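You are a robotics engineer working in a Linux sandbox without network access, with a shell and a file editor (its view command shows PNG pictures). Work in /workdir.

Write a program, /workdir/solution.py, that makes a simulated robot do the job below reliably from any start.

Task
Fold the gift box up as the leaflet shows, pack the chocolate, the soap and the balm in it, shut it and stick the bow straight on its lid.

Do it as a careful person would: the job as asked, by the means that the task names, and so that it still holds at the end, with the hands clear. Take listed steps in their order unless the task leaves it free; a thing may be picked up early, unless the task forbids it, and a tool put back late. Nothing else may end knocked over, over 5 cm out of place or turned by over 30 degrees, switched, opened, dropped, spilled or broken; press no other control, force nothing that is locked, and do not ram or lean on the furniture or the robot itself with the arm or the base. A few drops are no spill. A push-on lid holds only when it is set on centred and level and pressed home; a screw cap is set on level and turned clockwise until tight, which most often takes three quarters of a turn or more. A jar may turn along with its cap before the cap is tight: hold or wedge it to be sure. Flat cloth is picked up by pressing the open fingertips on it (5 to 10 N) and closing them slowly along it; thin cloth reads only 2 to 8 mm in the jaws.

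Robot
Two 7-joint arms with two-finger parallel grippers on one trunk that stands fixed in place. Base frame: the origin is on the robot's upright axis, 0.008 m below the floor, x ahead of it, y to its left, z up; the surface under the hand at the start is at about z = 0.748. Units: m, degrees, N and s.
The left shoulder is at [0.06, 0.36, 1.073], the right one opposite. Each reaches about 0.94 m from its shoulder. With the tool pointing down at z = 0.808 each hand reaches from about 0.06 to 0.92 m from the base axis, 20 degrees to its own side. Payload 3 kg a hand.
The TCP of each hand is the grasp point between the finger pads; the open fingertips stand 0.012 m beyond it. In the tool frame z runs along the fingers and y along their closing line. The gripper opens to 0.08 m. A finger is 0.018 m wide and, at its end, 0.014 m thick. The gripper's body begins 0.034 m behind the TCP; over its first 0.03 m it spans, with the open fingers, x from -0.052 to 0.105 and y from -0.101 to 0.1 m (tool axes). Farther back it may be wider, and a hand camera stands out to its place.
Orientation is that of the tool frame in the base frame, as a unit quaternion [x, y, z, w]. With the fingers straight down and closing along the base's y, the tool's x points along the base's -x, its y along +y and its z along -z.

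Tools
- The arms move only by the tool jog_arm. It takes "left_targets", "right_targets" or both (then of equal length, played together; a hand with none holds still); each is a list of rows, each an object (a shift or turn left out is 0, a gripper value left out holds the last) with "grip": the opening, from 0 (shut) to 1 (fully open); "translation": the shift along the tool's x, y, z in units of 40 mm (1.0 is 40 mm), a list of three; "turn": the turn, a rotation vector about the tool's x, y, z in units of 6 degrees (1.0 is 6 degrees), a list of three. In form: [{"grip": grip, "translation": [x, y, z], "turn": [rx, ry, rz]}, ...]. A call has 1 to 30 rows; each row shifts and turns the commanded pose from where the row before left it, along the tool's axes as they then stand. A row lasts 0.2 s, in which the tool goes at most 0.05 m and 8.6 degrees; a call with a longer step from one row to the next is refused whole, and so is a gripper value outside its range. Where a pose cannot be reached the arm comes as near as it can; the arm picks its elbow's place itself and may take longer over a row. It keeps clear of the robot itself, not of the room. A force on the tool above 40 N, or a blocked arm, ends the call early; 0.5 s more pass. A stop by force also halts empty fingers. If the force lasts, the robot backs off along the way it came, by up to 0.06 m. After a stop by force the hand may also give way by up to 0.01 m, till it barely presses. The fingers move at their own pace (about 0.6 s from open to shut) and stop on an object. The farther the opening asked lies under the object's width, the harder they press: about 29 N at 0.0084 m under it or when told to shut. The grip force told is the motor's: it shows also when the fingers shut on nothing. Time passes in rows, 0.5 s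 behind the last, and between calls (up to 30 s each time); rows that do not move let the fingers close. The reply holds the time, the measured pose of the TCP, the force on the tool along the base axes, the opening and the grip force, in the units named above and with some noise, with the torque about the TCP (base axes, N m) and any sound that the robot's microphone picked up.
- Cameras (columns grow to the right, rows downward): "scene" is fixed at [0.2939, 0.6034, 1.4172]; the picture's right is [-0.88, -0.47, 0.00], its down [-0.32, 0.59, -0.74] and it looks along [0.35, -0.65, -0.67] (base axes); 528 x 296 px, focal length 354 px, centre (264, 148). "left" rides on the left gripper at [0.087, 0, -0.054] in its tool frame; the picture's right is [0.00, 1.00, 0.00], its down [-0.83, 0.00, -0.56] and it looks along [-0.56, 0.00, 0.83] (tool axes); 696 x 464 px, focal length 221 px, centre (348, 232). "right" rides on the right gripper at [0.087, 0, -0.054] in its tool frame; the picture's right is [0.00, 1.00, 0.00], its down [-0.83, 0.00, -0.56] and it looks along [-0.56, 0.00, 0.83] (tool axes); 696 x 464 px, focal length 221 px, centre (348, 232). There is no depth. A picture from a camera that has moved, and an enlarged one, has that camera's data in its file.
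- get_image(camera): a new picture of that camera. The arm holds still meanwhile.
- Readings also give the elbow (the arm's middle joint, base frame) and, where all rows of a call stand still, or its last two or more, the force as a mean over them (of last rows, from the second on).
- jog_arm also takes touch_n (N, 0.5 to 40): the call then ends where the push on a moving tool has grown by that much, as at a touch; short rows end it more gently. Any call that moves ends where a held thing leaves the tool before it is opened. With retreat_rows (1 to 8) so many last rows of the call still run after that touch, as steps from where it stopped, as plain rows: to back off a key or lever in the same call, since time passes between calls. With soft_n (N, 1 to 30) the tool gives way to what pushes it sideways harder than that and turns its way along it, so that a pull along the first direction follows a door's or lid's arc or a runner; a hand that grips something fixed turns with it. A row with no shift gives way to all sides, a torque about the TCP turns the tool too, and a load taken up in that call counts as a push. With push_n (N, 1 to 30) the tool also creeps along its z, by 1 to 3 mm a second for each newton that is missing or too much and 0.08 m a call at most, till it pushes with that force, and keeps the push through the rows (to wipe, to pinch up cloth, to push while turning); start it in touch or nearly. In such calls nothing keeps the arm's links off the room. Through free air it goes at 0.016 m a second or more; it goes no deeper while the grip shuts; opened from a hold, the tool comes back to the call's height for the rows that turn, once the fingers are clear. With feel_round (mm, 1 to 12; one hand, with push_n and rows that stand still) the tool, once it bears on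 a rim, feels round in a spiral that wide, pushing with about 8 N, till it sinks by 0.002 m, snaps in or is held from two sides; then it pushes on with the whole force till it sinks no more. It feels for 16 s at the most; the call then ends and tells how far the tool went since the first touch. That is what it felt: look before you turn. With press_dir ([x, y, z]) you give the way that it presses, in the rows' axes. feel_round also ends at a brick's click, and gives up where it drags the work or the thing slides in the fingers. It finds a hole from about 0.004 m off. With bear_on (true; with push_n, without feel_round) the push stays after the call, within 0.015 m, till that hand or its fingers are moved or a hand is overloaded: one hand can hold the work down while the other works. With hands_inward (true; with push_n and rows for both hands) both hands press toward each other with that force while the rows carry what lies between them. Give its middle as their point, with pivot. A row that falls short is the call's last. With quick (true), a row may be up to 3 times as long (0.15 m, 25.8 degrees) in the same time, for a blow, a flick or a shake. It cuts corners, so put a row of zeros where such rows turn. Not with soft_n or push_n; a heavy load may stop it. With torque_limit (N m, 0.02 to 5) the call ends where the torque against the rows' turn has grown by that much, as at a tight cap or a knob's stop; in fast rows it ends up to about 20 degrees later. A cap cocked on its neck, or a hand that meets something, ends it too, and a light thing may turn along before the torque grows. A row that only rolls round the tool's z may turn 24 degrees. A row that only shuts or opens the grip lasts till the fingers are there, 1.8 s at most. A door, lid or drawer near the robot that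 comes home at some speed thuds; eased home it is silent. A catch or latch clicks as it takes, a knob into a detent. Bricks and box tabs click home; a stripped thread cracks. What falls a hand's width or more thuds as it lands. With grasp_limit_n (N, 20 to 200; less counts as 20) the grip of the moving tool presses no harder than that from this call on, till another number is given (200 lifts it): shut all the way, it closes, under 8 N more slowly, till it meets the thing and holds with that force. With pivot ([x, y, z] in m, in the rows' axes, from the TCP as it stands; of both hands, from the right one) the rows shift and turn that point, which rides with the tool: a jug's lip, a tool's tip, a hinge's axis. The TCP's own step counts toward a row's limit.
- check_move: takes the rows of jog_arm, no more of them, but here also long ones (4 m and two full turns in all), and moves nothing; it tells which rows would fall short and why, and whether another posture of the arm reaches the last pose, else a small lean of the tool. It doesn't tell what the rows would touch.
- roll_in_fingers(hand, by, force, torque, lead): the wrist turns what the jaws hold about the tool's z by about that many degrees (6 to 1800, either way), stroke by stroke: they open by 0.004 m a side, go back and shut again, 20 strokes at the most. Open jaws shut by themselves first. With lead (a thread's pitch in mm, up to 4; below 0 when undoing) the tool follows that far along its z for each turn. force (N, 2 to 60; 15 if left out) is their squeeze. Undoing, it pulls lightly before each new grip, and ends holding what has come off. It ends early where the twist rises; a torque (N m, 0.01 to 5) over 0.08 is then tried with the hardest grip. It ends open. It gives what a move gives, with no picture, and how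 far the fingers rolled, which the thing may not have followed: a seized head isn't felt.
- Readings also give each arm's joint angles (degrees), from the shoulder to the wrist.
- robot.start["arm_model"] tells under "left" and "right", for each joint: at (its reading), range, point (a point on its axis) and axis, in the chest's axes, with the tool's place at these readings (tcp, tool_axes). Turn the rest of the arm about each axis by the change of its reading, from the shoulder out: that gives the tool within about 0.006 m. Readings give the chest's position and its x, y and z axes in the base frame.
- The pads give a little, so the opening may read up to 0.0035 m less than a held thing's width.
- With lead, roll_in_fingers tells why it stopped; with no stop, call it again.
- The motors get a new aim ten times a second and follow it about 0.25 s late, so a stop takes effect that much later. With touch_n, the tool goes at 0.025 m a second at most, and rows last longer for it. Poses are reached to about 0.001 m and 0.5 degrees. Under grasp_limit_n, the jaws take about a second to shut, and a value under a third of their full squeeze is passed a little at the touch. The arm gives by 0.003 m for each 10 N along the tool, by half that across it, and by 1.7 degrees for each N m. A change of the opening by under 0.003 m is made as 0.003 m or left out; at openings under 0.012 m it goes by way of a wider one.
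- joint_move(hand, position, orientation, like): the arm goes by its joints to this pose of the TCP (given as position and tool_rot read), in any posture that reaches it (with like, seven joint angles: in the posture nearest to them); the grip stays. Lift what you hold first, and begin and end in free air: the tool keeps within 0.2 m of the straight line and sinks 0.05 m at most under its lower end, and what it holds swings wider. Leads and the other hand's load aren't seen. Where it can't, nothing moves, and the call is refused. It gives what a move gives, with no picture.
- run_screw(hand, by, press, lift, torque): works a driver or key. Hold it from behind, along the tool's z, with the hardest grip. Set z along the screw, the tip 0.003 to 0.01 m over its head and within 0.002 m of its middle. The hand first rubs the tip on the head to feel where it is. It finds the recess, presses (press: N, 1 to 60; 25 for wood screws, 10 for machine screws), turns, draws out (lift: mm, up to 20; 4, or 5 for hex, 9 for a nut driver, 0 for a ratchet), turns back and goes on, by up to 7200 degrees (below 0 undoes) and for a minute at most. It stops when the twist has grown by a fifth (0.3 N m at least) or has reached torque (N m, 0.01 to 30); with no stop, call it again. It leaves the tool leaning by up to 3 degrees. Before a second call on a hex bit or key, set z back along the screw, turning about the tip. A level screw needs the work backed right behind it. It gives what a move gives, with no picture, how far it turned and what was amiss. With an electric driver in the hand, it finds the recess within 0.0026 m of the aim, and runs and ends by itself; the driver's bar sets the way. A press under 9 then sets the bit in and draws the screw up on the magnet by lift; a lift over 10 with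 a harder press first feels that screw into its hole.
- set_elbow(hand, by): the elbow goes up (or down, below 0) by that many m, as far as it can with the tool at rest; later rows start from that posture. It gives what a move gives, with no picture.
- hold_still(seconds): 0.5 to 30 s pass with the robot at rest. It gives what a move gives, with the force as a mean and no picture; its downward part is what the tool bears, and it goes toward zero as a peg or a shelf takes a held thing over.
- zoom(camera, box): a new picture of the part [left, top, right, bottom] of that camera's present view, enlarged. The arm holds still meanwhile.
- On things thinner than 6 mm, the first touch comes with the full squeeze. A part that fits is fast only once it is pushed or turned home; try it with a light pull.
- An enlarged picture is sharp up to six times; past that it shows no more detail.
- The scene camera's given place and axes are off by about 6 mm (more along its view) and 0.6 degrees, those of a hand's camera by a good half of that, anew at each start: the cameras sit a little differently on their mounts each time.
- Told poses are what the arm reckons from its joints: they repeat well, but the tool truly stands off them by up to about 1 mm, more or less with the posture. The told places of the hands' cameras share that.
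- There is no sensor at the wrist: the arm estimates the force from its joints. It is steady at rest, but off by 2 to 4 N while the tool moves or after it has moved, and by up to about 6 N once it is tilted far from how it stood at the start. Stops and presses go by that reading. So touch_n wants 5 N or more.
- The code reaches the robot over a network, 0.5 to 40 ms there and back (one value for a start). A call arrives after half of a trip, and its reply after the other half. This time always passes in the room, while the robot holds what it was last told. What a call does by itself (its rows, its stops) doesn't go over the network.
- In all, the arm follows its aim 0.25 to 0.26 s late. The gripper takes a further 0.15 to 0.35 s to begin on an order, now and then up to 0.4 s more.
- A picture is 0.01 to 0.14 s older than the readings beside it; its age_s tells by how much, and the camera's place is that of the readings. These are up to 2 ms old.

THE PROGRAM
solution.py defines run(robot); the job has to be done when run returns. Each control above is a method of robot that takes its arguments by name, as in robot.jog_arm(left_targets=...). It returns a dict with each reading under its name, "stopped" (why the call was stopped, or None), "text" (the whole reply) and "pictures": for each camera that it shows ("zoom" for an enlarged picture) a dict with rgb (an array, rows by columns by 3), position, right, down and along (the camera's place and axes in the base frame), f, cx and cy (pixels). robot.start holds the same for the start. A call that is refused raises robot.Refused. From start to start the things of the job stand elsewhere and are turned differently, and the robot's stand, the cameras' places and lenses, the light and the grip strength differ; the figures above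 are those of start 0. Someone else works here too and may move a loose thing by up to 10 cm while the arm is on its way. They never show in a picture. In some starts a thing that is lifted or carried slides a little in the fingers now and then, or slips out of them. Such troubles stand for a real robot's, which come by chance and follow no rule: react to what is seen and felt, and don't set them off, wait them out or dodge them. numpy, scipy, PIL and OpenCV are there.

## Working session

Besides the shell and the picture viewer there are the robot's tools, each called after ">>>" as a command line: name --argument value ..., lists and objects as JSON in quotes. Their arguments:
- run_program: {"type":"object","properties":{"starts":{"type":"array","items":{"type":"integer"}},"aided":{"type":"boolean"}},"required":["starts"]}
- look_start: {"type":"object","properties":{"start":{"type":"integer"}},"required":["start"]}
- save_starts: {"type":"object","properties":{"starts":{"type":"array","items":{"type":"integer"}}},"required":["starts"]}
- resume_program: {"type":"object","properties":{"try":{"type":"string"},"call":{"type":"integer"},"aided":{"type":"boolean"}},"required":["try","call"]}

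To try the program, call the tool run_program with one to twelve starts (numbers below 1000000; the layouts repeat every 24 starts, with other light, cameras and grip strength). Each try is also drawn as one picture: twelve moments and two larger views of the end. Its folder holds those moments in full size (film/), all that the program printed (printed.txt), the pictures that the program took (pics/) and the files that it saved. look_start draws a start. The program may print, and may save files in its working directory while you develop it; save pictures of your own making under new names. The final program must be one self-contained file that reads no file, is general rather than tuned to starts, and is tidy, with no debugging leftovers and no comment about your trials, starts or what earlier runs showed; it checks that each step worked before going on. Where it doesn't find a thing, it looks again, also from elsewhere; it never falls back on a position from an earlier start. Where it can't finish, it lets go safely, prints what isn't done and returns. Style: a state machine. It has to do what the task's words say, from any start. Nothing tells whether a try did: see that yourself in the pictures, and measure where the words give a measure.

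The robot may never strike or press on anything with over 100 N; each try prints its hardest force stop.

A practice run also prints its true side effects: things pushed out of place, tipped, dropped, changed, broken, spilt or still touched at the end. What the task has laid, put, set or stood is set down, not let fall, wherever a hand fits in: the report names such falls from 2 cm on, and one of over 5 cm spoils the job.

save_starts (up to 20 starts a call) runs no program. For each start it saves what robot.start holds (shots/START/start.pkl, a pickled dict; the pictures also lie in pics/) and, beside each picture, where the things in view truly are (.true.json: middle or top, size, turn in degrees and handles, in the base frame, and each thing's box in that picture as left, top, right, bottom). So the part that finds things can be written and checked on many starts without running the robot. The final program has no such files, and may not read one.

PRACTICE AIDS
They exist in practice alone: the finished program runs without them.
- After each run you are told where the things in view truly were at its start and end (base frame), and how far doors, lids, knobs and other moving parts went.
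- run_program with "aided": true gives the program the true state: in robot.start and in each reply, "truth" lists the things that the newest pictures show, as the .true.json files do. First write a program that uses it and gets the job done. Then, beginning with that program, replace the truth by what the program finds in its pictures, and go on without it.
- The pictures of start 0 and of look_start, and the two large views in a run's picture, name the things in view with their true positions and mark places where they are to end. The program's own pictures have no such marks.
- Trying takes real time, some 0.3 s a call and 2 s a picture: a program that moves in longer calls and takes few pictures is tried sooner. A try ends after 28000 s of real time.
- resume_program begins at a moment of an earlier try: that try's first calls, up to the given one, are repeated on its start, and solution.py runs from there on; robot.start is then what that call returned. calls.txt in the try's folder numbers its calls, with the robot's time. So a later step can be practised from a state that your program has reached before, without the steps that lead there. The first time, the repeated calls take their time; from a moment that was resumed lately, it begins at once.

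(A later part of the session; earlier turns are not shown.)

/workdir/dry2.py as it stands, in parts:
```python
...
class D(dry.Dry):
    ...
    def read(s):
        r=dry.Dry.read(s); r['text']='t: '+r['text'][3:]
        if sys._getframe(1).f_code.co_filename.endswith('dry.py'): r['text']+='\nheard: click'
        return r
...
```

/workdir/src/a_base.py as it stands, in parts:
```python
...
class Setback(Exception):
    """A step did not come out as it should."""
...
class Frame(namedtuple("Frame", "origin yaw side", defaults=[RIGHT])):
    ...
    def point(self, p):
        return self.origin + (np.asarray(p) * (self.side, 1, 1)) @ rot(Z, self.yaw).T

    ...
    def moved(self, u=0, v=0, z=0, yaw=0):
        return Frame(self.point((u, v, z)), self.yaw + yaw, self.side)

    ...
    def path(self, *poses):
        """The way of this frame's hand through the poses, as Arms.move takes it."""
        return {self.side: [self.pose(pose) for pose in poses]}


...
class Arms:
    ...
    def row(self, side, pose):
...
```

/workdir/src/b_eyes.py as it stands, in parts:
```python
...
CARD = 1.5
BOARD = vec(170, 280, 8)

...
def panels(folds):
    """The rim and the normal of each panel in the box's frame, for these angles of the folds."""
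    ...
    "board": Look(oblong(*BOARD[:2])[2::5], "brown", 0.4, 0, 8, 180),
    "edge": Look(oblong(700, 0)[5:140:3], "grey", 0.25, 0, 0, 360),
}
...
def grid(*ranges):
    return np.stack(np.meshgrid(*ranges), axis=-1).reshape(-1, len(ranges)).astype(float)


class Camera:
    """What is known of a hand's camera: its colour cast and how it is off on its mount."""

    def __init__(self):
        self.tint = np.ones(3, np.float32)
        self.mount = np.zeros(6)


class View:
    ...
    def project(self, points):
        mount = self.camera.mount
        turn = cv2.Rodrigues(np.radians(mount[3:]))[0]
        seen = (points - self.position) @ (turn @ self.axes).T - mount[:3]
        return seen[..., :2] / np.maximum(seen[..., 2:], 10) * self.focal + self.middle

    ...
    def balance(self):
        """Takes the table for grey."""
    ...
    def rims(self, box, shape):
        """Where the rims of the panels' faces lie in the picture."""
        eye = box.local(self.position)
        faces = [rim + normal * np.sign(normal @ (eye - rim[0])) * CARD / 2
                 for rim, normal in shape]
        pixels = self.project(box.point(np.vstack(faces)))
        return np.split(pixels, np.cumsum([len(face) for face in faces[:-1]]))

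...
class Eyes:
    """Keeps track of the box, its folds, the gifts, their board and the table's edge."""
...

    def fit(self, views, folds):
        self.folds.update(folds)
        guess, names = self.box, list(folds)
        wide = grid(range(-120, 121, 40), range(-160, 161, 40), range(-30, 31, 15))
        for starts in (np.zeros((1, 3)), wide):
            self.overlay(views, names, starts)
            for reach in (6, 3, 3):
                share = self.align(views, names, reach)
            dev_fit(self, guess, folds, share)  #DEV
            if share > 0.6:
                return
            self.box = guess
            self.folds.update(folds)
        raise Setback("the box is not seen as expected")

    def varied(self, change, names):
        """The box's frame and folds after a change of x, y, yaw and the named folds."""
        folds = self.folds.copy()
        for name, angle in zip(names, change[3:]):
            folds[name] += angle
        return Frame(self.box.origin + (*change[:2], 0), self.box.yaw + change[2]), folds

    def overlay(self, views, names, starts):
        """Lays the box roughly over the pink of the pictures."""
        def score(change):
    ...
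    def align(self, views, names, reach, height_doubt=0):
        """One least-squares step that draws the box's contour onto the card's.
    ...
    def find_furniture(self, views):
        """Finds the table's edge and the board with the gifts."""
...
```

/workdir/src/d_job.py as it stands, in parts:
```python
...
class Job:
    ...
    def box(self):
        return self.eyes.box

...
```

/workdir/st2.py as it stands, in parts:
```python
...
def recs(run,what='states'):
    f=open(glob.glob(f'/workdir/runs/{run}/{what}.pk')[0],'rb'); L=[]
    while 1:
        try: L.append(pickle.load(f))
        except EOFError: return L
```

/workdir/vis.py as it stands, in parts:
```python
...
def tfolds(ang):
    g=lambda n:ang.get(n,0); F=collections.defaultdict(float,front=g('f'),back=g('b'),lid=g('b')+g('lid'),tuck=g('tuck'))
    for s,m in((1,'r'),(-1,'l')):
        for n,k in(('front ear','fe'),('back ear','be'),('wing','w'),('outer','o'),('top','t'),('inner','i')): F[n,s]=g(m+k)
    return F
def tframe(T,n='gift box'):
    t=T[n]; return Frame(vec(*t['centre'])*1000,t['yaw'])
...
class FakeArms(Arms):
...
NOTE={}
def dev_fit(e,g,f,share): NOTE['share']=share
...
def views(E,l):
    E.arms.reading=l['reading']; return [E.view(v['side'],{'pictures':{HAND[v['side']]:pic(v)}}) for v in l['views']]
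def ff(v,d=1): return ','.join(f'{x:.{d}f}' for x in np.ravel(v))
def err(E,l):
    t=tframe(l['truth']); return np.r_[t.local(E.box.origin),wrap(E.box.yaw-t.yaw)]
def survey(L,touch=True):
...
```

```bash
cd /workdir && cat src/dev.py src/b_aided.py build.py vis.py tmp/v1.py st2.py; cat dry2.py
```

```text
# ---- development only
import pickle
DRY = False
LOG = open('log.txt', 'w')
def log(*a): print(*a, file=LOG, flush=True)
SH = {'front wall': 'f', 'back wall': 'b', 'lid': 'lid', 'tuck flap': 'tuck'}
for _m in ('left', 'right'): SH.update({_m + ' outer wall': _m[0] + 'o', _m + ' wall top': _m[0] + 't', _m + ' inner wall': _m[0] + 'i', _m + ' front ear': _m[0] + 'fe', _m + ' back ear': _m[0] + 'be', _m + ' lid wing': _m[0] + 'w'})
TRUTH, ANG, _last, _ST, _LOOKS = {}, {}, {}, open('states.pk', 'wb'), open('looks.pk', 'wb')
def dev_truth(r):
    for t in r.get('truth') or []:
        TRUTH[t['name']] = t
        if 'now' in t: ANG[SH.get(t['name'][9:], t['name'])] = t['now']
def dev_reading(r):
    dev_truth(r)
    if not DRY: pickle.dump({k: v for k, v in r.items() if k != 'pictures'}, _ST); _ST.flush()
    for l in r['text'].split('\n'):
        if l.startswith(('heard', 'stopped')) and 'as was asked' not in l: log('   !', r['t'], l[:90])
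def _f(v, d=0): return ','.join(f'{x + 0.0:.{d}f}' for x in np.round(v, d))
def true_frame(n='gift box'):
    t = TRUTH[n]; return Frame(vec(*t['centre']) * 1000, t['yaw'])
def dev_state(job, tag, hands='lr'):
    a, B = job.arms, job.box; r = a.reading
    s = ' '.join(f'{n}={v:.0f}' for n, v in sorted(ANG.items()) if abs(v - _last.get(n, 0)) > 1.5 and not _last.update({n: v}))
    b = [t for t in r.get('truth') or [] if t['name'] == 'gift box']
    b = f"{_f(B.local(true_frame().origin))} y{wrap(b[0]['yaw'] - B.yaw):.0f}" + (f" t{b[0]['tilt']}" if b[0]['tilt'] else '') if b else '-'
    log(' ', tag, r['t'], s, '|', b, *[f"{HAND[h][0].upper()}[{_f(B.of(h).local(a.pose(h).p))}]F[{_f(a.force(h) @ rot(Z, B.yaw))}]w{a.width(h):.1f}" for h in (LEFT, RIGHT) if HAND[h][0] in hands])
def dev_thing(job, n):
    if n in TRUTH: log('   ', n, _f(job.box.local(true_frame(n).origin)), f'y{wrap(TRUTH[n]["yaw"] - job.box.yaw):.0f} t{TRUTH[n]["tilt"]}')
def dev_shape(job, **k): pass
def dev_side(job, touch, **k):
    m = HAND[job.side][0]
    dev_shape(job, touch='f b ' + ' '.join(m + t for t in touch.split()), **{n if n in ('b', 'off') else m + n: v for n, v in k.items()})
STATE = ['']
def dev_enter(job, state):
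    STATE[0] = state.__name__; log(state.__name__, job.arms.reading['t'])
def dev_begin(job, state): return state
EDGE={0: (0.434, 0.0), 1: (0.452, 5.0), 2: (0.426, 2.5), 3: (0.452, -2.5), 4: (0.456, 7.0), 5: (0.48, -4.5), 6: (0.484, -2.25), 7: (0.476, -4.25), 8: (0.452, -2.5), 9: (0.43, -1.0), 10: (0.486, -6.0), 11: (0.462, 1.0), 12: (0.474, -2.75), 13: (0.49, -4.5), 14: (0.462, -1.5), 15: (0.484, -3.0), 16: (0.486, 0.75), 17: (0.454, -0.75), 18: (0.492, -3.25), 19: (0.47, -2.25), 20: (0.498, -2.5), 21: (0.466, 3.5), 22: (0.47, 6.0), 23: (0.426, 1.25)}
LAY= {0: [0.557, 0.116, 0.749], 1: [0.582, 0.228, 0.731], 2: [0.564, 0.259, 0.732], 3: [0.592, 0.191, 0.742], 4: [0.582, 0.233, 0.744], 5: [0.632, 0.195, 0.735], 6: [0.598, 0.089, 0.746], 7: [0.611, 0.29, 0.739], 8: [0.588, 0.176, 0.743], 9: [0.591, 0.204, 0.732], 10: [0.603, 0.24, 0.749], 11: [0.606, 0.251, 0.739], 12: [0.595, 0.128, 0.749], 13: [0.629, 0.231, 0.743], 14: [0.595, 0.267, 0.743], 15: [0.627, 0.254, 0.738], 16: [0.619, 0.119, 0.748], 17: [0.584, 0.095, 0.746], 18: [0.65, 0.252, 0.75], 19: [0.6, 0.074, 0.739], 20: [0.624, 0.213, 0.741], 21: [0.58, 0.16, 0.74], 22: [0.625, 0.227, 0.738], 23: [0.594, 0.216, 0.732]}
class Eyes:
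    def __init__(s, robot, arms):
        s.robot, s.arms = robot, arms; dev_truth(robot.start)
        s.box = true_frame(); o = s.box.origin; s.z = o[2]
        k = min(LAY, key=lambda k: np.linalg.norm(vec(*LAY[k]) * 1000 - o))
        s.edge = Frame(vec(EDGE[k][0] * 1000, o[1], o[2]), EDGE[k][1] - 90)
        s.board = true_frame('chocolate').moved(-43.5, 69.5).point([(a * 85, b * 140, -8) for a in (-1, 1) for b in (-1, 1)])
    def shoot(s, sides, what):
        if DRY: return
        V = []
        for side in sides:
            r = s.robot.get_image(camera=HAND[side]); dev_truth(r); p = r['pictures'][HAND[side]]
            V.append({**p, 'side': side, 'rgb': cv2.imencode('.png', p['rgb'])[1], 'fresh': [t['name'] for t in r['truth']]})
        s.fresh = sum((v['fresh'] for v in V), [])
        pickle.dump({'state': STATE[0], 'what': what, 'views': V, 'reading': {k: v for k, v in s.arms.reading.items() if k != 'pictures'}, 'truth': TRUTH, 'ang': ANG, 'guess': tuple(s.box)}, _LOOKS); _LOOKS.flush()
    def look(s, *sides):
        s.shoot(sides, 'box')
        if not DRY:
            t = true_frame()
            if 'gift box' not in s.fresh and 'gift box lid' in s.fresh:
                l = TRUTH['gift box lid']; t = Frame(vec(*l['pivot']) * 1000, np.degrees(np.arctan2(l['axis'][1], l['axis'][0]))).moved(0, -56)
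            log('  look', _f(s.box.local(t.origin)), f'{wrap(t.yaw - s.box.yaw):.0f}'); s.box = t; s.box.origin[2] = s.z
        g = lambda n: ANG.get(n, 0)
        s.folds = {'front': g('f'), 'lid': g('b') + g('lid'), 'tuck': g('tuck')}
    def find_gift(s, name):
        s.shoot([RIGHT], name); s.gifts = {}
        for n in ('chocolate', 'soap', 'balm', 'bow'):
            t = true_frame(n); t.origin[2] = TRUTH[n]['foot_top_z'][0] * 1000; s.gifts[n] = t


"""build.py aided|dev|final [extra.py ...]"""
import sys,py_compile
mode=sys.argv[1]; rd=lambda n:open('/workdir/src/'+n).read()
src=rd('a_base.py')+rd('b_aided.py' if mode=='aided' else 'b_eyes.py')+rd('c_moves.py')+rd('d_job.py')
if mode=='final': src=''.join(l for l in src.splitlines(True) if not l.rstrip().endswith('#DEV'))
else: src+=rd('dev.py')+''.join(open(f).read() for f in sys.argv[2:])
open('/workdir/solution.py','w').write(src); py_compile.compile('/workdir/solution.py',doraise=True)
"""vision dev helpers: G = namespace of the sources"""
import os
os.environ['OMP_NUM_THREADS']=os.environ['OPENBLAS_NUM_THREADS']='1'
import numpy as np,cv2,pickle,glob,st2,collections
cv2.setNumThreads(1)
exec(compile(open('/workdir/src/a_base.py').read()+open('/workdir/src/b_eyes.py').read(),'eyes','exec'),globals())
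def tfolds(ang):
    g=lambda n:ang.get(n,0); F=collections.defaultdict(float,front=g('f'),back=g('b'),lid=g('b')+g('lid'),tuck=g('tuck'))
    for s,m in((1,'r'),(-1,'l')):
        for n,k in(('front ear','fe'),('back ear','be'),('wing','w'),('outer','o'),('top','t'),('inner','i')): F[n,s]=g(m+k)
    return F
def tframe(T,n='gift box'):
    t=T[n]; return Frame(vec(*t['centre'])*1000,t['yaw'])
def pic(v): return {**v,'rgb':cv2.imdecode(v['rgb'],1)}
class FakeArms(Arms):
    def __init__(s): pass
def dev_picture(*a): pass
NOTE={}
def dev_fit(e,g,f,share): NOTE['share']=share
def dev_note(*a): NOTE['note']=a
def dev_gift(e,n,fr,sc): NOTE['gift']=fr,sc
def views(E,l):
    E.arms.reading=l['reading']; return [E.view(v['side'],{'pictures':{HAND[v['side']]:pic(v)}}) for v in l['views']]
def ff(v,d=1): return ','.join(f'{x:.{d}f}' for x in np.ravel(v))
def err(E,l):
    t=tframe(l['truth']); return np.r_[t.local(E.box.origin),wrap(E.box.yaw-t.yaw)]
def survey(L,touch=True):
    E=Eyes(None,FakeArms()); V=views(E,L[0])
    for v in V: v.balance()
    E.fit(V,{}); E.e0=err(E,L[0]); V+=views(E,L[1])+views(E,L[2])
    for reach in(8,6,3,3): sh=E.align(V,[],reach,10)
    E.e1=err(E,L[0]); E.sh=sh
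    if touch:
        E.box.origin[2]=tframe(L[0]['truth']).origin[2]
        for reach in(6,3,3): sh=E.align(V,[],reach,0.1)
    E.e2=err(E,L[0]); return E,V
import sys,time; sys.path.insert(0,'/workdir')
from vis import *
for run in sorted(glob.glob('/workdir/runs/0[56][157]_*/looks.pk')):
    run=run.split('/')[-2]
    if run[:3]=='055' and run[-2:]!='18': continue
    L=st2.recs(run,'looks'); t=time.time(); E,V=survey(L); t1=time.time(); E.find_furniture(V); b=tframe(L[2]['truth'],'chocolate').moved(-43.5,69.5)
    print(run[4:],ff(E.e0,0),'|',ff(E.e1),'|',ff(E.e2),f'{E.sh:.2f} edge',ff([E.edge.origin[0],E.edge.yaw],0),'board',ff(np.r_[b.local(E.board.origin)[:2],wrap(b.yaw-E.board.yaw,180)],0),ff(NOTE['note'][1:]),f'{t1-t:.1f}s {time.time()-t1:.1f}s')
import pickle,glob
def recs(run,what='states'):
    f=open(glob.glob(f'/workdir/runs/{run}/{what}.pk')[0],'rb'); L=[]
    while 1:
        try: L.append(pickle.load(f))
        except EOFError: return L
"""dry2.py STARTS.. : kinematic run of the aided build; prints warnings merged over the starts"""
import sys,pickle,os,inspect,collections
os.environ['OMP_NUM_THREADS']=os.environ['OPENBLAS_NUM_THREADS']='1'
import numpy as np
from lib import *
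import kin,dry,ut
rd=lambda n:open('/workdir/src/'+n).read()
HEAD=rd('a_base.py')+rd('b_aided.py')+rd('c_moves.py'); JOB=rd('d_job.py'); SRC=HEAD+JOB+rd('dev.py'); FIRST=HEAD.count('\n')
class D(dry.Dry):
    def where(s):
        f=sys._getframe(); out=None
        while f:
            if f.f_code.co_filename=='solution.py' and f.f_code.co_name!='run': out=(f.f_lineno-FIRST,f.f_code.co_name)
            f=f.f_back
        return out
    def report(s,note):
        if note: s.W[note.split()[0][0]+'.SHORT']=(-1000*float(note.split()[-1]) if note[-1].isdigit() else -1,0)
        for n,(d,i) in s.W.items(): s.warn.append((s.where(),n,d))
    def joint_move(s,hand,position,orientation,like=None):
        q0=s.q[hand]; c=(A(*position),Rot.from_quat(orientation).as_matrix()); q1,e=dry.near(hand,*c,like); s.W={}
        for f in np.linspace(0,1,9)[1:]:
            s.q[hand]=q0+(q1-q0)*f; s.c[hand]=kin.fk(hand,s.q[hand])[:2]; s.check([hand])
        s.c[hand]=c; s.report('JM SHORT' if e>0.002 else ''); s.t+=3
        s.phases[hand].append({'at':s.where(),'like':tuple(like),'poses':[c],'q':[q1],'o':s.B and s.B.o}); return s.read()
    def check(s,hs,i=0):
        dry.Dry.check(s,hs,i)
        if sys._getframe(1).f_code.co_name=='jog_arm':
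            for h in hs: s.phases[h][-1]['poses'].append(s.c[h]); s.phases[h][-1]['q'].append(s.q[h])
    def read(s):
        r=dry.Dry.read(s); r['text']='t: '+r['text'][3:]
        if sys._getframe(1).f_code.co_filename.endswith('dry.py'): r['text']+='\nheard: click'
        return r
def one(a):
    k,geom=a
    os.makedirs(f'/workdir/tmp/d{k}',exist_ok=True); os.chdir(f'/workdir/tmp/d{k}')
    G={}; exec(compile(SRC,'solution.py','exec'),G)
    R=D(*dry.start([str(k)])); R.warn=[]; R.geom=geom; R.start.update({n:kin.ST[n] for n in('chest position','arm_model')}); R.phases={h:[{'at':(0,'start'),'like':None,'poses':[R.c[h]],'q':[R.q[h]]}] for h in kin.M}
    class B: pass
    def shape(job,**kw):
        b=B(); b.o=job.box.origin/1000; b.R=rot(Z,job.box.yaw); R.note_(b,**kw); G['ANG'].update(kw)
    G.update(DRY=True,dev_shape=shape,dev_state=lambda *a:0,dev_thing=lambda *a:0,dev_reading=lambda r:0)
    G['run'](R); return k,R.warn,R.t,R.phases
if __name__=='__main__':
    from multiprocessing import Pool
    geom='-g' in sys.argv; ks=[int(x) for x in sys.argv[1:] if x[0]!='-'] or range(24)
    res=Pool().map(one,[(k,geom) for k in ks]); W=collections.defaultdict(dict)
    for k,w,t,_ in res:
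        for at,n,d in w: W[at,n][k]=min(d,W[at,n].get(k,99))
    L=collections.defaultdict(list)
    for (at,n),v in sorted(W.items()): k=min(v,key=v.get); L[at].append(f'{n}:{v[k]:.0f}'+(f'(s{k} x{len(v)})' if len(ks)>1 else ''))
    for at,l in L.items(): print(*at,*l)
    print('t',round(res[0][2])); pickle.dump({k:p for k,_,_,p in res},open('/workdir/tmp/phases.pkl','wb'))
```

```bash
cd /workdir && cat kin.py geo.py | head -220; ls runs | tail -30; nproc
```

```text
import pickle,numpy as np
from lib import *
ST=pickle.load(open('/workdir/shots/19/start.pkl','rb'))
M={h:{k:np.array(v,float) for k,v in m.items()} for h,m in ST['arm_model'].items()}
C=A(*ST['chest position']); LIM=M['left']['range']
def rod(a,t):
    K=np.array([[0,-a[2],a[1]],[a[2],0,-a[0]],[-a[1],a[0],0]]); return np.eye(3)+np.sin(t)*K+(1-np.cos(t))*K@K
def fk(h,q):
    m=M[h]; R=np.eye(3); t=C.copy(); ax=[];pt=[]
    for i in range(7):
        a=unit(m['axis'][i]);p=m['point'][i]
        ax.append(R@a);pt.append(R@p+t)
        Q=rod(a,np.radians(q[i]-m['at'][i])); t=t+R@(p-Q@p); R=R@Q
    p=R@m['tcp']+t; ax=np.array(ax);pt=np.array(pt)
    return p,R@m['tool_axes'].T,np.vstack([np.cross(ax,p-pt).T,ax.T]),pt
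def step(h,q,p,R,W=np.ones(7),n=4):
    q=q.copy()
    for _ in range(n):
        p0,R0,J,_=fk(h,q); E=R@R0.T
        e=np.r_[p-p0,0.5*A(E[2,1]-E[1,2],E[0,2]-E[2,0],E[1,0]-E[0,1])]
        w=W.copy()
        for _ in range(3):
            dq=np.degrees(w*(J.T@np.linalg.solve((J*w)@J.T+1e-5*np.eye(6),e)))
            bad=((q+dq<LIM[:,0])|(q+dq>LIM[:,1]))&(w>0)
            if not bad.any(): break
            w[bad]=0
        q=np.clip(q+dq*min(1,10/(np.abs(dq).max()+1e-9)),LIM[:,0],LIM[:,1])
        if np.abs(e).max()<2e-3: break
    return q,np.linalg.norm(p-fk(h,q)[0])
class Fake:
    """kinematics only"""
    class Refused(Exception): pass
    def __init__(s,st=ST,truth=None):
        s.q={h:A(*st[h+'_joint angles']) for h in M}; s.w={h:0.08 for h in M}; s.t=0; s.truth=truth; s.note=''
        s.c={h:fk(h,s.q[h])[:2] for h in M}; s.start=s.read(); s.trace={h:[] for h in M}
    def read(s):
        r={'t':round(s.t,1),'stopped':None,'text':'t: '+s.note,'truth':s.truth}; s.note=''
        for h in M:
            p,R,_,pt=fk(h,s.q[h]); r.update({h+'_position':p,h+'_tool_rot':Rot.from_matrix(R).as_quat(),h+'_force':[0,0,0],h+'_grasp_force':0,h+'_width':max(s.w[h],0.0019),h+'_joint angles':s.q[h],h+'_elbow':pt[3]})
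        return r
    def jog_arm(s,**k):
        for h in M:
            rows=k.get(h+'_targets') or []
            for row in rows:
                p,R=s.c[h]; d=R@A(*row.get('translation',(0,0,0)))*0.04; rv=np.radians(A(*row.get('turn',(0,0,0)))*6)
                q0=s.q[h]
                for f in(0.5,1):
                    s.c[h]=(p+d*f,R@Rot.from_rotvec(rv*f).as_matrix()); s.q[h],e=step(h,s.q[h],*s.c[h])
                if e>0.002: s.note=f'\n{h} SHORT {e:.3f}'
                s.trace[h].append(s.q[h]); s.w[h]=row.get('grip',s.w[h]/0.08)*0.08
            if rows: n=len(rows)
        s.t+=0.2*n+0.5; return s.read()
    def hold_still(s,seconds): s.t+=seconds; return s.read()
    def zoom(s,**k): return {}
def family(h,q,n=60):
    """self motion through q"""
    p,R=fk(h,q)[:2]; out=[]
    for sg in(-1,1):
        c=q.copy(); d=None; L=[]
        for i in range(n):
            v=np.linalg.svd(fk(h,c)[2])[2][-1]
            v=v*(sg*np.sign(v[2]) if d is None else np.sign(v@d)); d=v
            c=c+v*6
            if ((c<LIM[:,0])|(c>LIM[:,1])).any(): break
            c,_=step(h,c,p,R); L.append(c)
        out=L[::-1]+[q] if sg<0 else out+L
    return np.array(out)
"""clearance checker, box frame, mm. panels(angles) ; hand(p,R,w) ; clear(...) ; draw(...)"""
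import numpy as np, cv2
from scipy.spatial import ConvexHull
from lib import A,unit,rot,X,Y,Z,frame
EAR=[(0,2.3),(48.5,2.3),(52.5,6),(52.5,42.5),(27,56.5),(0,58.5)]
WING=[(0,3),(22,12),(37,27),(52.5,50),(52.5,87),(0,106)]
def panels(**k):
    g=lambda n:k.get(n,0)
    P={}
    def add(n,o,a,b,pts): P[n]=np.array([o+a*x+b*y for x,y in pts])
    rc=lambda w,h:[(-w,0),(w,0),(w,h),(-w,h)]
    add('base',A(0,-56,0),X,Y,rc(85.7,112))
    for n,s in(('f',-1),('b',1)):
        R=rot(X,s*g(n)); d=R@Y*s; nn=R@Z; o=A(0,56*s,0)
        add(n,o,X,d,rc(83.5,60))
        for m,t in(('l',-1),('r',1)):
            e=np.radians(g(m+n+'e')); add(m+n+'e',o+X*83.5*t,X*t*np.cos(e)+nn*np.sin(e),d,EAR)
    o=o+d*60; R=rot(X,g('b')+g('lid')); d=R@Y; nn=R@Z
    add('lid',o,X,d,rc(77.5,110))
    for m,t in(('l',-1),('r',1)):
        e=np.radians(g(m+'w')); add(m+'w',o+X*77.5*t,X*t*np.cos(e)+nn*np.sin(e),d,WING)
    add('tuck',o+d*110,X,rot(X,g('b')+g('lid')+g('tuck'))@Y,[(-74,0),(74,0),(74,35),(68,49),(54,55),(-54,55),(-68,49),(-74,35)])
    for m,t in(('l',-1),('r',1)):
        o=A(85.7*t,0,0); a=0
        for n,L,w0,w1 in(('o',60,56,56),('t',4.7,55,55),('i',59.5,54,51)):
            a+=np.radians(g(m+n)); d=X*t*np.cos(a)+Z*np.sin(a)
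            add(m+n,o,Y,d,[(-w0,0),(w0,0),(w1,L),(-w1,L)]); o=o+d*L
    if 'T' in k:
        R,c=k['T']; P={n:(q-c)@R.T+c for n,q in P.items()}
    return P
def fr(*L): return np.array([(x,y,z) for z,x0,x1,y0,y1 in L for x in(x0,x1) for y in(y0,y1)],float)
def hand(p,R,w=0):
    H={}
    for n,s in(('f+',1),('f-',-1)):
        a=s*w/2
        H[n+'t']=fr((12,-9,9,a,a+s*14),(-6,-9,9,a,a+s*15))
        H[n+'k']=fr((-6,-9,9,a+s,a+s*15),(-25,-10.5,10.5,a+s,a+s*25),(-37,-10.5,10.5,a+s,a+s*25))
    H['body']=fr((-35,-19,19,-100,100),(-60,-26,26,-102,102),(-100,-31,31,-102,102),(-125,-31,31,-98,98))
    H['block']=fr((-48,-52,-30,-20,20),(-85,-52,-30,-20,20))
    H['cam']=fr((-48,72,106,-15,15),(-85,72,108,-15,15))
    H['brk']=fr((-62,25,72,-15,15),(-85,25,72,-15,15))
    H['wrist']=np.array([(46*np.cos(t),46*np.sin(t),z) for t in np.arange(12)*np.pi/6 for z in(-108,-260)])
    return {n:q@R.T+p for n,q in H.items()}
def samp(q,d=2.5):
    c=q.mean(0); out=[]
    for a,b in zip(q,np.roll(q,-1,0)):
        n=int(np.linalg.norm(b-a)/d)+1; e=a+(b-a)*(np.arange(n)/n)[:,None]
        out+=[c+(e-c)*s for s in np.linspace(1,0.05,12)]
    return np.vstack(out)
def hs(q):
    h=ConvexHull(q); E={tuple(sorted((s[i],s[i-1]))) for s in h.simplices for i in range(3)}
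    return np.vstack([q[a]+(q[b]-q[a])*np.linspace(0,1,25)[:,None] for a,b in E])
def dist(q,pts):
    e=ConvexHull(q).equations
    return (pts@e[:,:3].T+e[:,3]).max(1).min()
def clear(H,P=None,H2=None,lim=8,edge=-1e9):
    out=[]
    S={n:samp(q) for n,q in (P or {}).items()}
    S.update({'o.'+n:hs(q) for n,q in (H2 or {}).items()})
    for n,q in H.items():
        s=hs(q); d=np.maximum(s[:,2]+0.75,edge-s[:,1]).min()
        if d<lim: out.append(f'{n}/table {d:.0f}')
        lo,hi=q.min(0)-lim,q.max(0)+lim
        for m,s in S.items():
            s=s[((s>lo)&(s<hi)).all(1)]
            if len(s):
                d=dist(q,s)
                if d<lim: out.append(f'{n}/{m} {d:.0f}')
    return ', '.join(out)
def draw(scenes,out,views=((0,0),(90,0),(0,90)),S=300,sc=0.6,c=(0,0,70)):
    rows=[]
    for az,el in views:
        row=[]
        V=rot(Z,az)@rot(X,-el)
        for items in scenes:
            im=np.full((S,S,3),255,np.uint8)
            f=lambda q:np.int32(np.c_[S/2+sc*((q-c)@V[:,0]),S/2-sc*((q-c)@V[:,2])]*8)
            for D,col in zip(items,[(60,60,220),(200,80,0),(0,150,0)]):
                for n,q in D.items(): cv2.polylines(im,[cv2.convexHull(f(q))],True,col,1,cv2.LINE_AA,3)
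            row.append(im)
        rows.append(np.hstack(row))
    cv2.imwrite(out,np.vstack(rows))
def mind(H,P,skip=(),H2=None):
    best=(99,'')
    for n,q in H.items():
        d=q[:,2].min()
        if d<best[0]: best=(d,n+'/table')
        for m,s in P.items():
            if m in skip and n[0]=='f': continue
            d=dist(q,s)
            if d<best[0]: best=(d,n+'/'+m)
    return round(float(best[0]),1),best[1]
def S(P,H=None): return {**{n:samp(q,5) for n,q in P.items()},**{'o.'+n:hs(q) for n,q in (H or {}).items()}}
045_start19
046_start19
047_start19
048_start19
049_start19
050_start19
051_start19
052_start19
053_start19
054_start19
055_start18
055_start19
055_start2
055_start7
056_start19
057_start13
057_start19
057_start2
057_start7
058_start2
059_start7
060_start2
061_start24
061_start25
061_start31
061_start37
061_start39
061_start42
061_start43
061_start46
2
```

```bash
cd /workdir && sed -i '/^HINGE = vec(0, 56, 60)$/d' src/c_moves.py && sed -i 's/^BOARD = vec(170, 280, 8)$/BOARD = vec(170, 280, 8)\nHINGE = vec(0, 56, 60)/' src/b_eyes.py && sed -i '1i HINGE = vec(0, 56, 60)' src/b_aided.py && timeout 500 python3 tmp/v1.py
```

```text
Traceback (most recent call last):
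  File "/workdir/tmp/v1.py", line 6, in <module>
    L=st2.recs(run,'looks'); t=time.time(); E,V=survey(L); t1=time.time(); E.find_furniture(V); b=tframe(L[2]['truth'],'chocolate').moved(-43.5,69.5)
                                                                           ~~~~~~~~~~~~~~~~^^^
  File "eyes", line 560, in find_furniture
vis.Setback: the table's edge or the board is not seen
```

```bash
cd /workdir && sed -i 's/oblong(700, 0)\[5:140:3\]/oblong(700, 0)[145::3]/' src/b_eyes.py && sed -i 's/E.find_furniture(V);/tryf(E,V);/; s/^for run in/def tryf(E,V):\n    try: E.find_furniture(V)\n    except Setback: pass\nfor run in/' tmp/v1.py && timeout 500 python3 tmp/v1.py
```

```text
start18 -3,8,-10,0 | -0.5,-0.0,-1.5,0.3 | -0.4,0.0,-0.1,0.3 1.00 edge 483,-93 board 0,-0,-0 0.9,0.6 1.0s 1.5sTraceback (most recent call last):
  File "/workdir/tmp/v1.py", line 9, in <module>
    L=st2.recs(run,'looks'); t=time.time(); E,V=survey(L); t1=time.time(); tryf(E,V); b=tframe(L[2]['truth'],'chocolate').moved(-43.5,69.5)
                                                ~~~~~~^^^
  File "/workdir/vis.py", line 30, in survey
    E.fit(V,{}); E.e0=err(E,L[0]); V+=views(E,L[1])+views(E,L[2])
    ~~~~~^^^^^^
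  File "eyes", line 452, in fit
vis.Setback: the box is not seen as expected
```

```bash
cd /workdir && python3 - <<'E'
import re
s=open('src/b_eyes.py').read()
old=s[s.index("    def fit(self, views, folds):"):s.index("    def varied(")]
new='''    def fit(self, views, folds):
        self.folds.update(folds)
        guess, names = self.box, list(folds)
        for starts in (np.zeros((1, 3)), ANYWHERE):
            self.overlay(views, names, starts)
            for reach in (6, 3, 3):
                share = self.align(views, names, reach)
            dev_fit(self, guess, folds, share)  #DEV
            if share > 0.6:
                return
            self.box = guess
            self.folds.update(folds)
        raise Setback("the box is not seen as expected")

    def calibrate(self, views, height_doubt):
        """Finds the flat blank, and from it the table's height and the cameras' mounts."""
        self.overlay(views, [], ANYWHERE)
        for reach in (10, 8, 6, 3, 3):
            share = self.align(views, [], reach, height_doubt)
        dev_fit(self, self.box, {}, share)  #DEV
        if share < 0.8:
            raise Setback("the flat blank is not seen")

'''
s=s.replace(old,new)
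s=s.replace('''class Camera:
''','''ANYWHERE = grid(range(-120, 121, 40), range(-160, 161, 40), range(-30, 31, 15))


class Camera:
''')
open('src/b_eyes.py','w').write(s)
s=open('vis.py').read()
s=s[:s.index('def survey')]+'''def survey(L,touch=True):
    E=Eyes(None,FakeArms()); V=views(E,L[0])
    for v in V: v.balance()
    V+=views(E,L[1])+views(E,L[2]); E.calibrate(V,10); E.e0=E.e1=err(E,L[0]); E.sh=NOTE['share']
    if touch:
        E.box.origin[2]=tframe(L[0]['truth']).origin[2]; E.calibrate(V,0.1)
    E.e2=err(E,L[0]); return E,V
'''
open('vis.py','w').write(s)
E
sed -i "s/print(run\[4:\],ff(E.e0,0),'|',/print(run[4:],/" tmp/v1.py; timeout 500 python3 tmp/v1.py
```

```text
start18 -0.5,-0.0,-1.5,0.3 | -0.4,0.0,-0.2,0.3 1.00 edge 483,-93 board 0,-0,-0 0.9,0.6 2.8s 1.4s
start13 1.1,-0.2,-1.2,0.1 | 1.2,-0.1,-0.1,0.1 0.99 edge 491,-94 board 1,1,0 0.8,0.6 2.9s 1.4s
start19 -1.0,0.6,-0.9,0.0 | -1.0,0.6,-0.1,0.1 0.99 edge 479,-93 board 1,1,1 0.7,0.7 3.0s 1.3s
start2 -0.5,-0.4,-1.7,-0.2 | -0.5,-0.3,-0.2,-0.2 0.99 edge 441,-87 board -0,0,-0 0.8,0.7 2.9s 1.1s
start7 0.3,0.4,-0.1,-0.5 | 0.3,0.4,-0.0,-0.5 0.99 edge 457,-94 board 1,0,-0 0.7,0.7 2.7s 1.1s
start24 -0.0,-1.0,0.1,0.0 | -0.0,-1.0,0.0,0.0 0.99 edge 435,-91 board -1,-0,-0 0.6,0.7 2.6s 1.3s
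start25 -0.5,1.2,-0.0,0.4 | -0.5,1.2,0.0,0.4 0.99 edge 463,-85 board 1,0,0 0.8,0.6 2.9s 1.4s
start31 0.1,0.3,-0.0,-0.4 | 0.1,0.3,-0.0,-0.4 0.99 edge 458,-94 board 1,1,-0 0.8,0.7 3.0s 1.3s
start37 0.8,-0.6,1.0,0.2 | 0.7,-0.6,0.1,0.2 0.99 edge 490,-94 board 2,1,0 0.7,0.7 2.9s 1.3s
start39 -0.2,0.1,-1.2,0.2 | -0.2,0.1,-0.2,0.2 0.99 edge 477,-93 board 1,0,-0 0.8,0.6 2.9s 1.4s
start42 -0.3,-0.8,-0.2,0.4 | -0.3,-0.8,-0.0,0.4 0.99 edge 482,-93 board 0,0,-0 0.9,0.6 2.6s 1.3s
start43 -0.5,-0.2,0.9,-0.0 | -0.6,-0.3,0.2,-0.0 0.99 edge 479,-93 board 2,-1,1 0.7,0.7 2.6s 1.4s
start46 -0.5,-0.1,-0.7,0.2 | -0.5,-0.1,-0.1,0.3 0.99 edge 490,-84 board 0,1,0 0.8,0.6 2.8s 1.3s
```

```bash
cd /workdir && cat > tmp/v2.py <<'E'
import sys,time; sys.path.insert(0,'/workdir')
from vis import *
out=[]
for run in ('057_start2','061_start24'):
    L=st2.recs(run,'looks'); E,V=survey(L); E.find_furniture(V); row=[]
    for v in (V[0],V[3]):
        im=np.uint8(np.clip(v.rgb,0,255))[...,::-1].copy()
        for p in v.project(E.edge.point([(u,0,0) for u in range(-350,351,20)])): cv2.circle(im,np.int32(p*8),8,(0,255,0),-1,cv2.LINE_AA,3)
        row.append(im)
    out.append(np.hstack(row))
cv2.imwrite('/workdir/tmp/m.png',np.vstack(out))
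E
python3 tmp/v2.py
```

```text
(no output)
```

View /workdir/tmp/m.png

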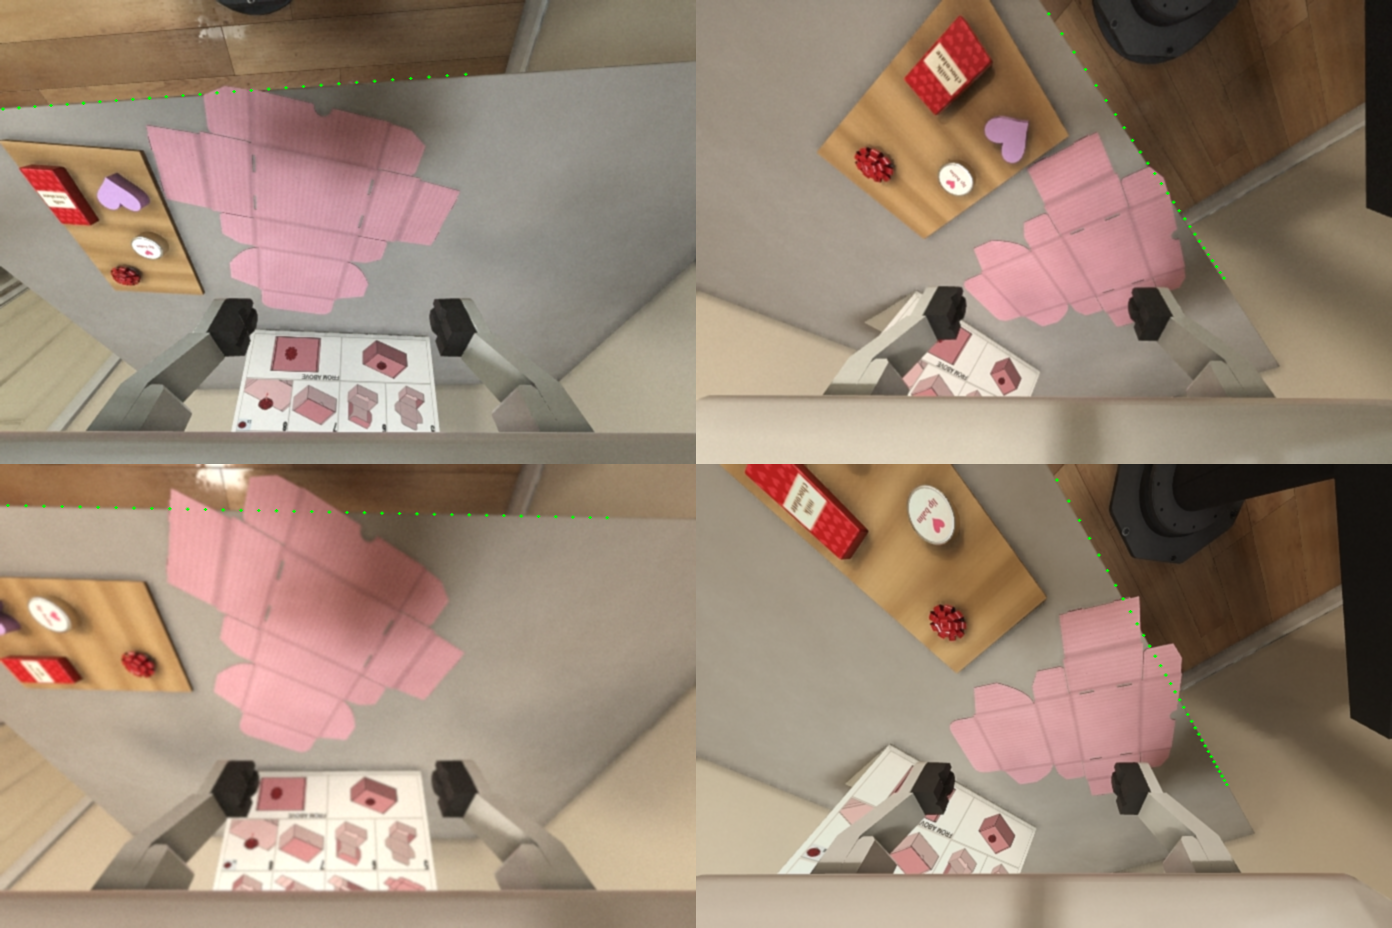

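```bash
cd /workdir && cat > tmp/v3.py <<'E'
import sys,time; sys.path.insert(0,'/workdir')
from vis import *
for run in ('057_start2','061_start39'):
    L=st2.recs(run,'looks')
    for i,l in enumerate(L):
        if l['what']=='box': print(i,l['state'],[v['side'] for v in l['views']],l['reading']['t'],' '.join(f'{k}={v:.0f}' for k,v in sorted(l['ang'].items()) if abs(v)>2))
E
python3 tmp/v3.py
```

```text
0 survey [-1, 1] 0.0 
1 survey [-1, 1] 1.8 
2 survey [-1, 1] 4.4 
3 slide [-1, 1] 12.0 
4 hold_front [-1, 1] 85.1 b=76 f=50 lid=12
5 fold_ears [1] 90.6 b=76 f=89 lid=12
6 raise_side [1] 122.6 b=83 f=90 lid=9 rbe=85 rfe=80
7 raise_side [1] 132.4 b=74 f=89 lid=9 rbe=89 rfe=86 ro=88
8 lock_side [1] 157.4 b=87 f=89 lid=10 rbe=90 rfe=90 ri=91 ro=90 rt=88
9 hold_front [-1, 1] 173.3 b=87 f=90 lid=10 rbe=90 rfe=90 ri=91 ro=90 rt=88
10 fold_ears [-1] 178.0 b=87 f=90 lid=10 rbe=90 rfe=90 ri=91 ro=90 rt=88
11 raise_side [-1] 209.4 b=90 f=90 lbe=84 lfe=80 lid=9 rbe=90 rfe=90 ri=91 ro=90 rt=88
12 raise_side [-1] 219.2 b=89 f=89 lbe=84 lfe=90 lid=9 lo=90 lt=4 rbe=90 rfe=90 ri=91 ro=90 rt=88
13 lock_side [-1] 239.5 b=89 f=90 lbe=90 lfe=90 li=90 lid=10 lo=90 lt=90 rbe=90 rfe=90 ri=91 ro=90 rt=88
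14 fold_tuck [-1] 245.8 b=89 f=90 lbe=90 lfe=90 li=90 lid=10 lo=90 lt=90 rbe=90 rfe=90 ri=91 ro=90 rt=88
15 pick_gift [-1, 1] 274.9 b=90 f=90 lbe=90 lfe=90 li=90 lid=-29 lo=90 lt=90 rbe=90 rfe=90 ri=91 ro=90 rt=88 tuck=60
19 pick_gift [-1, 1] 294.4 b=90 f=90 lbe=90 lfe=90 li=90 lid=-29 lo=90 lt=90 rbe=90 rfe=90 ri=91 ro=90 rt=88 tuck=60
21 pick_gift [-1, 1] 303.0 b=90 f=90 lbe=90 lfe=90 li=90 lid=-29 lo=90 lt=90 rbe=90 rfe=90 ri=91 ro=90 rt=88 tuck=60
25 pick_gift [-1, 1] 320.4 b=90 f=90 lbe=90 lfe=90 li=90 lid=-29 lo=90 lt=90 rbe=90 rfe=90 ri=91 ro=90 rt=88 tuck=60
29 pack_gift [-1, 1] 337.7 b=89 f=90 lbe=90 lfe=90 li=90 lid=-29 lo=90 lt=90 rbe=90 rfe=90 ri=91 ro=90 rt=88 tuck=60
30 fold_wings [-1, 1] 346.6 b=89 f=90 lbe=90 lfe=90 li=90 lid=-29 lo=90 lt=90 rbe=90 rfe=90 ri=91 ro=90 rt=88 tuck=60
31 insert_wings [-1, 1] 381.9 b=90 f=90 lbe=90 lfe=90 li=90 lid=-22 lo=90 lt=90 lw=52 rbe=90 rfe=90 ri=91 ro=90 rt=88 rw=52 tuck=60
32 shut [-1, 1] 416.0 b=90 f=90 lbe=90 lfe=90 li=90 lid=50 lo=90 lt=90 lw=88 rbe=90 rfe=90 ri=91 ro=90 rt=88 rw=88 tuck=60
33 pick_gift [-1, 1] 456.9 b=91 f=89 lbe=90 lfe=90 li=90 lid=90 lo=90 lt=90 lw=88 rbe=90 rfe=90 ri=91 ro=90 rt=88 rw=89 tuck=90
37 stick_bow [-1, 1] 494.7 b=91 f=89 lbe=90 lfe=90 li=90 lid=92 lo=90 lt=90 lw=88 rbe=90 rfe=90 ri=91 ro=90 rt=88 rw=89 tuck=88
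0 survey [-1, 1] 0.0 
1 survey [-1, 1] 2.1 
2 survey [-1, 1] 4.7 
3 turn_blank [-1] 17.0 
4 slide [-1, 1] 26.3 
5 hold_front [-1, 1] 98.2 b=77 f=49 lid=11
6 fold_ears [1] 104.6 b=77 f=90 lid=11
7 raise_side [1] 137.1 b=84 f=90 lid=8 rbe=85 rfe=79
8 raise_side [1] 147.2 b=74 f=89 lid=8 rbe=89 rfe=85 ro=87
9 lock_side [1] 183.7 b=87 f=89 lid=10 rbe=90 rfe=90 ri=89 ro=90 rt=91
10 hold_front [-1, 1] 201.8 b=87 f=90 lid=10 rbe=90 rfe=90 ri=88 ro=90 rt=91
11 fold_ears [-1] 206.7 b=87 f=90 lid=10 rbe=90 rfe=90 ri=88 ro=90 rt=91
12 raise_side [-1] 239.4 b=90 f=90 lbe=85 lfe=80 lid=8 rbe=90 rfe=90 ri=88 ro=90 rt=91
13 raise_side [-1] 249.6 b=89 f=89 lbe=85 lfe=90 lid=8 lo=90 lt=4 rbe=90 rfe=90 ri=88 ro=90 rt=91
14 lock_side [-1] 278.5 b=89 f=90 lbe=90 lfe=90 li=87 lid=8 lo=90 lt=93 rbe=90 rfe=90 ri=88 ro=90 rt=91
15 fold_tuck [-1] 283.8 b=89 f=90 lbe=90 lfe=90 li=87 lid=8 lo=90 lt=93 rbe=90 rfe=90 ri=88 ro=90 rt=91
16 pick_gift [-1, 1] 313.4 b=90 f=90 lbe=90 lfe=90 li=87 lid=-29 lo=90 lt=93 rbe=90 rfe=90 ri=88 ro=90 rt=91 tuck=60
20 pick_gift [-1, 1] 332.2 b=90 f=90 lbe=90 lfe=90 li=87 lid=-29 lo=90 lt=93 rbe=90 rfe=90 ri=88 ro=90 rt=91 tuck=60
22 pick_gift [-1, 1] 340.6 b=90 f=90 lbe=90 lfe=90 li=87 lid=-29 lo=90 lt=93 rbe=90 rfe=90 ri=88 ro=90 rt=91 tuck=60
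26 pick_gift [-1, 1] 357.5 b=90 f=90 lbe=90 lfe=90 li=87 lid=-29 lo=90 lt=93 rbe=90 rfe=90 ri=88 ro=90 rt=91 tuck=60
30 pack_gift [-1, 1] 375.1 b=89 f=90 lbe=90 lfe=90 li=87 lid=-29 lo=90 lt=93 rbe=90 rfe=90 ri=88 ro=90 rt=91 tuck=60
31 fold_wings [-1, 1] 383.9 b=89 f=90 lbe=90 lfe=90 li=87 lid=-29 lo=90 lt=93 rbe=90 rfe=90 ri=88 ro=90 rt=91 tuck=60
32 insert_wings [-1, 1] 420.6 b=91 f=90 lbe=90 lfe=90 li=87 lid=-22 lo=90 lt=93 lw=52 rbe=90 rfe=90 ri=88 ro=90 rt=91 rw=52 tuck=60
33 insert_wings [-1, 1] 424.9 b=91 f=90 lbe=90 lfe=90 li=87 lid=-26 lo=90 lt=93 lw=67 rbe=90 rfe=90 ri=88 ro=90 rt=91 rw=73 tuck=60
```

```bash
cd /workdir && cat >> vis.py <<'E'
def plan(L):
    """(index, tag, assumed folds, fitted folds) as the job would give them"""
    n=collections.Counter(); out=[]; closed=False
    for i,l in enumerate(L):
        if l['what']!='box' or i<3: continue
        s=l['state']; n[s]+=1; k=n[s]; side=1 if n['hold_front']<2 else -1; A={}; F={}
        if s=='hold_front': F={'front':50,'back':77,'lid':88} if k==1 else {'lid':97}
        elif s=='fold_ears': A={'front':90}; F={'lid':88 if k==1 else 97}
        elif s=='raise_side' and k%2: A={('front ear',side):80,('back ear',side):85}; F={'back':84 if side>0 else 90,'lid':95}
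        elif s=='raise_side': A={('front ear',side):87,('back ear',side):87}; F={'back':75 if side>0 else 89,'lid':85 if side>0 else 97,('outer',side):45}
        elif s=='lock_side': A={(x,side):90 for x in('front ear','back ear','outer','top','inner')}; A['back']=88; F={'lid':97}
        elif s=='fold_tuck': continue
        elif s in('pick_gift','pack_gift','fold_wings','stick_bow','make_room'):
            if n['shut']: A={'tuck':90}; F={'lid':180}
            else: F={'lid':61,'tuck':60}
        elif s=='insert_wings': F={'lid':68,('wing',1):52,('wing',-1):52}
        elif s=='shut': A={('wing',1):88,('wing',-1):88}; F={'lid':138,'tuck':60}
        out.append((i,s+(str(k) if s!='pick_gift' else 'C'*n['shut']),A,F))
    return out
def show(E,V):
    row=[]
    for v in V:
        im=np.uint8(np.clip(v.rgb,0,255))[...,::-1].copy(); im[~v.free]//=2
        for r in v.rims(E.box,panels(E.folds)): cv2.polylines(im,[np.int32(np.clip(r,-3000,3000)*8)],True,(0,255,0),1,cv2.LINE_AA,3)
        row.append(im)
    return row
RUNS=[r.split('/')[-2] for r in sorted(glob.glob('/workdir/runs/0[56][157]_*/looks.pk')) if '055' not in r or '18' in r]
E
cat > tmp/v3.py <<'E'
import sys,time; sys.path.insert(0,'/workdir')
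from vis import *
def one(run):
    L=st2.recs(run,'looks'); E,V=survey(L); z=E.box.origin[2]; R=[]; rng=np.random.default_rng(1)
    for i,tag,A,F in plan(L):
        l=L[i]
        if i==len(L)-1 and run!='057_start2': break
        t=tframe(l['truth']); t.origin[2]=z; E.box=t.moved(*rng.uniform(-12,12,2),0,rng.uniform(-4,4)); E.folds.update(A); t0=time.time()
        try: E.fit(views(E,l),F)
        except Setback: pass
        T=tfolds(l['ang']); fresh='gift box' in sum((v['fresh'] for v in l['views']),[])
        R.append((tag,run[-2:],i,err(E,l)[[0,1,3]],[E.folds[k]-T[k] for k in F],NOTE['share'],time.time()-t0,len(E.last[1]),fresh))
    return R
from multiprocessing import Pool
R=sum(Pool(2).map(one,RUNS),[]); D=collections.defaultdict(list)
for r in R: D[r[0]].append(r)
for tag,rs in D.items():
    e=np.array([np.r_[r[3],r[4]] for r in rs]); w=max(rs,key=lambda r:np.abs(r[3]).max())
    print(f'{tag:13}',len(rs),'mean',ff(e.mean(0)),'max',ff(abs(e).max(0)),'share',ff(min(r[5] for r in rs),2),'n',min(r[7] for r in rs),f't{max(r[6] for r in rs):.1f}','worst',w[1],w[2],w[8])
E
python3 tmp/v3.py
```

```text
turn_blank1   5 mean 0.2,-0.5,0.0 max 1.0,1.3,0.4 share 0.98 n 312 t0.1 worst 42 3 True
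slide1        11 mean -0.1,-0.5,-0.1 max 0.7,1.1,0.3 share 0.98 n 620 t0.2 worst 42 4 True
hold_front1   10 mean -0.2,0.4,0.0,-0.3,-0.2,0.3 max 0.9,1.5,0.5,2.1,1.5,0.6 share 0.94 n 530 t0.3 worst 19 4 True
fold_ears1    9 mean 0.2,-0.3,0.2,0.2 max 1.6,2.3,0.3,0.7 share 0.99 n 233 t0.1 worst 39 6 True
raise_side1   9 mean 0.3,0.1,-0.1,0.1,-0.3 max 1.5,0.9,0.2,0.6,0.5 share 0.95 n 169 t0.2 worst 18 7 True
raise_side2   9 mean 1.0,-0.6,0.3,0.2,-0.4,-42.8 max 2.3,1.4,0.5,1.1,0.8,43.2 share 0.95 n 165 t0.2 worst t7 7 True
lock_side1    7 mean -0.7,-0.9,0.1,2.0 max 7.1,5.7,2.0,14.4 share 0.50 n 177 t0.6 worst 18 9 True
hold_front2   6 mean 0.3,-0.6,-0.2,-0.1 max 1.2,1.5,0.6,0.4 share 0.86 n 645 t0.2 worst t2 9 True
fold_ears2    6 mean -0.4,-1.0,-0.2,-0.3 max 1.0,2.7,0.3,0.4 share 0.97 n 185 t0.1 worst 19 10 True
raise_side3   6 mean -1.0,-0.7,0.2,-0.0,-0.5 max 2.3,1.9,0.3,0.2,0.6 share 0.96 n 166 t0.2 worst t2 11 True
raise_side4   6 mean 1.0,-1.1,0.0,-1.8,-0.2,-42.6 max 11.7,2.0,0.3,9.5,1.4,44.6 share 0.64 n 159 t0.2 worst 37 13 True
lock_side2    5 mean -0.7,-2.0,0.4,0.6 max 1.6,9.2,1.0,0.7 share 0.54 n 167 t0.5 worst 19 13 True
pick_gift     17 mean -0.1,-1.1,-0.4,0.7,0.6 max 1.0,2.7,0.8,1.2,9.2 share 0.85 n 190 t0.3 worst 42 24 True
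pack_gift1    4 mean 0.1,-0.7,-0.1,-0.0,2.7 max 1.0,0.9,0.6,0.5,6.3 share 0.86 n 521 t0.2 worst 37 30 True
fold_wings1   4 mean -0.1,0.1,0.1,0.3,1.1 max 1.7,0.7,0.6,0.7,2.1 share 0.88 n 800 t0.3 worst t2 30 True
insert_wings1 4 mean 0.1,0.7,-0.2,0.4,5.0,10.6 max 1.3,2.2,0.5,0.9,18.3,17.6 share 0.87 n 681 t0.3 worst 42 35 True
shut1         2 mean 3.9,2.8,-0.1,23.5,-0.9 max 8.7,9.0,0.2,45.0,1.7 share 0.00 n 240 t1.1 worst 37 33 True
pick_giftC    1 mean -1.2,-2.0,-0.6,-6.8 max 1.2,2.0,0.6,6.8 share 0.94 n 689 t0.2 worst t2 33 True
stick_bow1    1 mean -0.9,-0.9,-0.5,15.7 max 0.9,0.9,0.5,15.7 share 0.96 n 606 t0.2 worst t2 37 True
```

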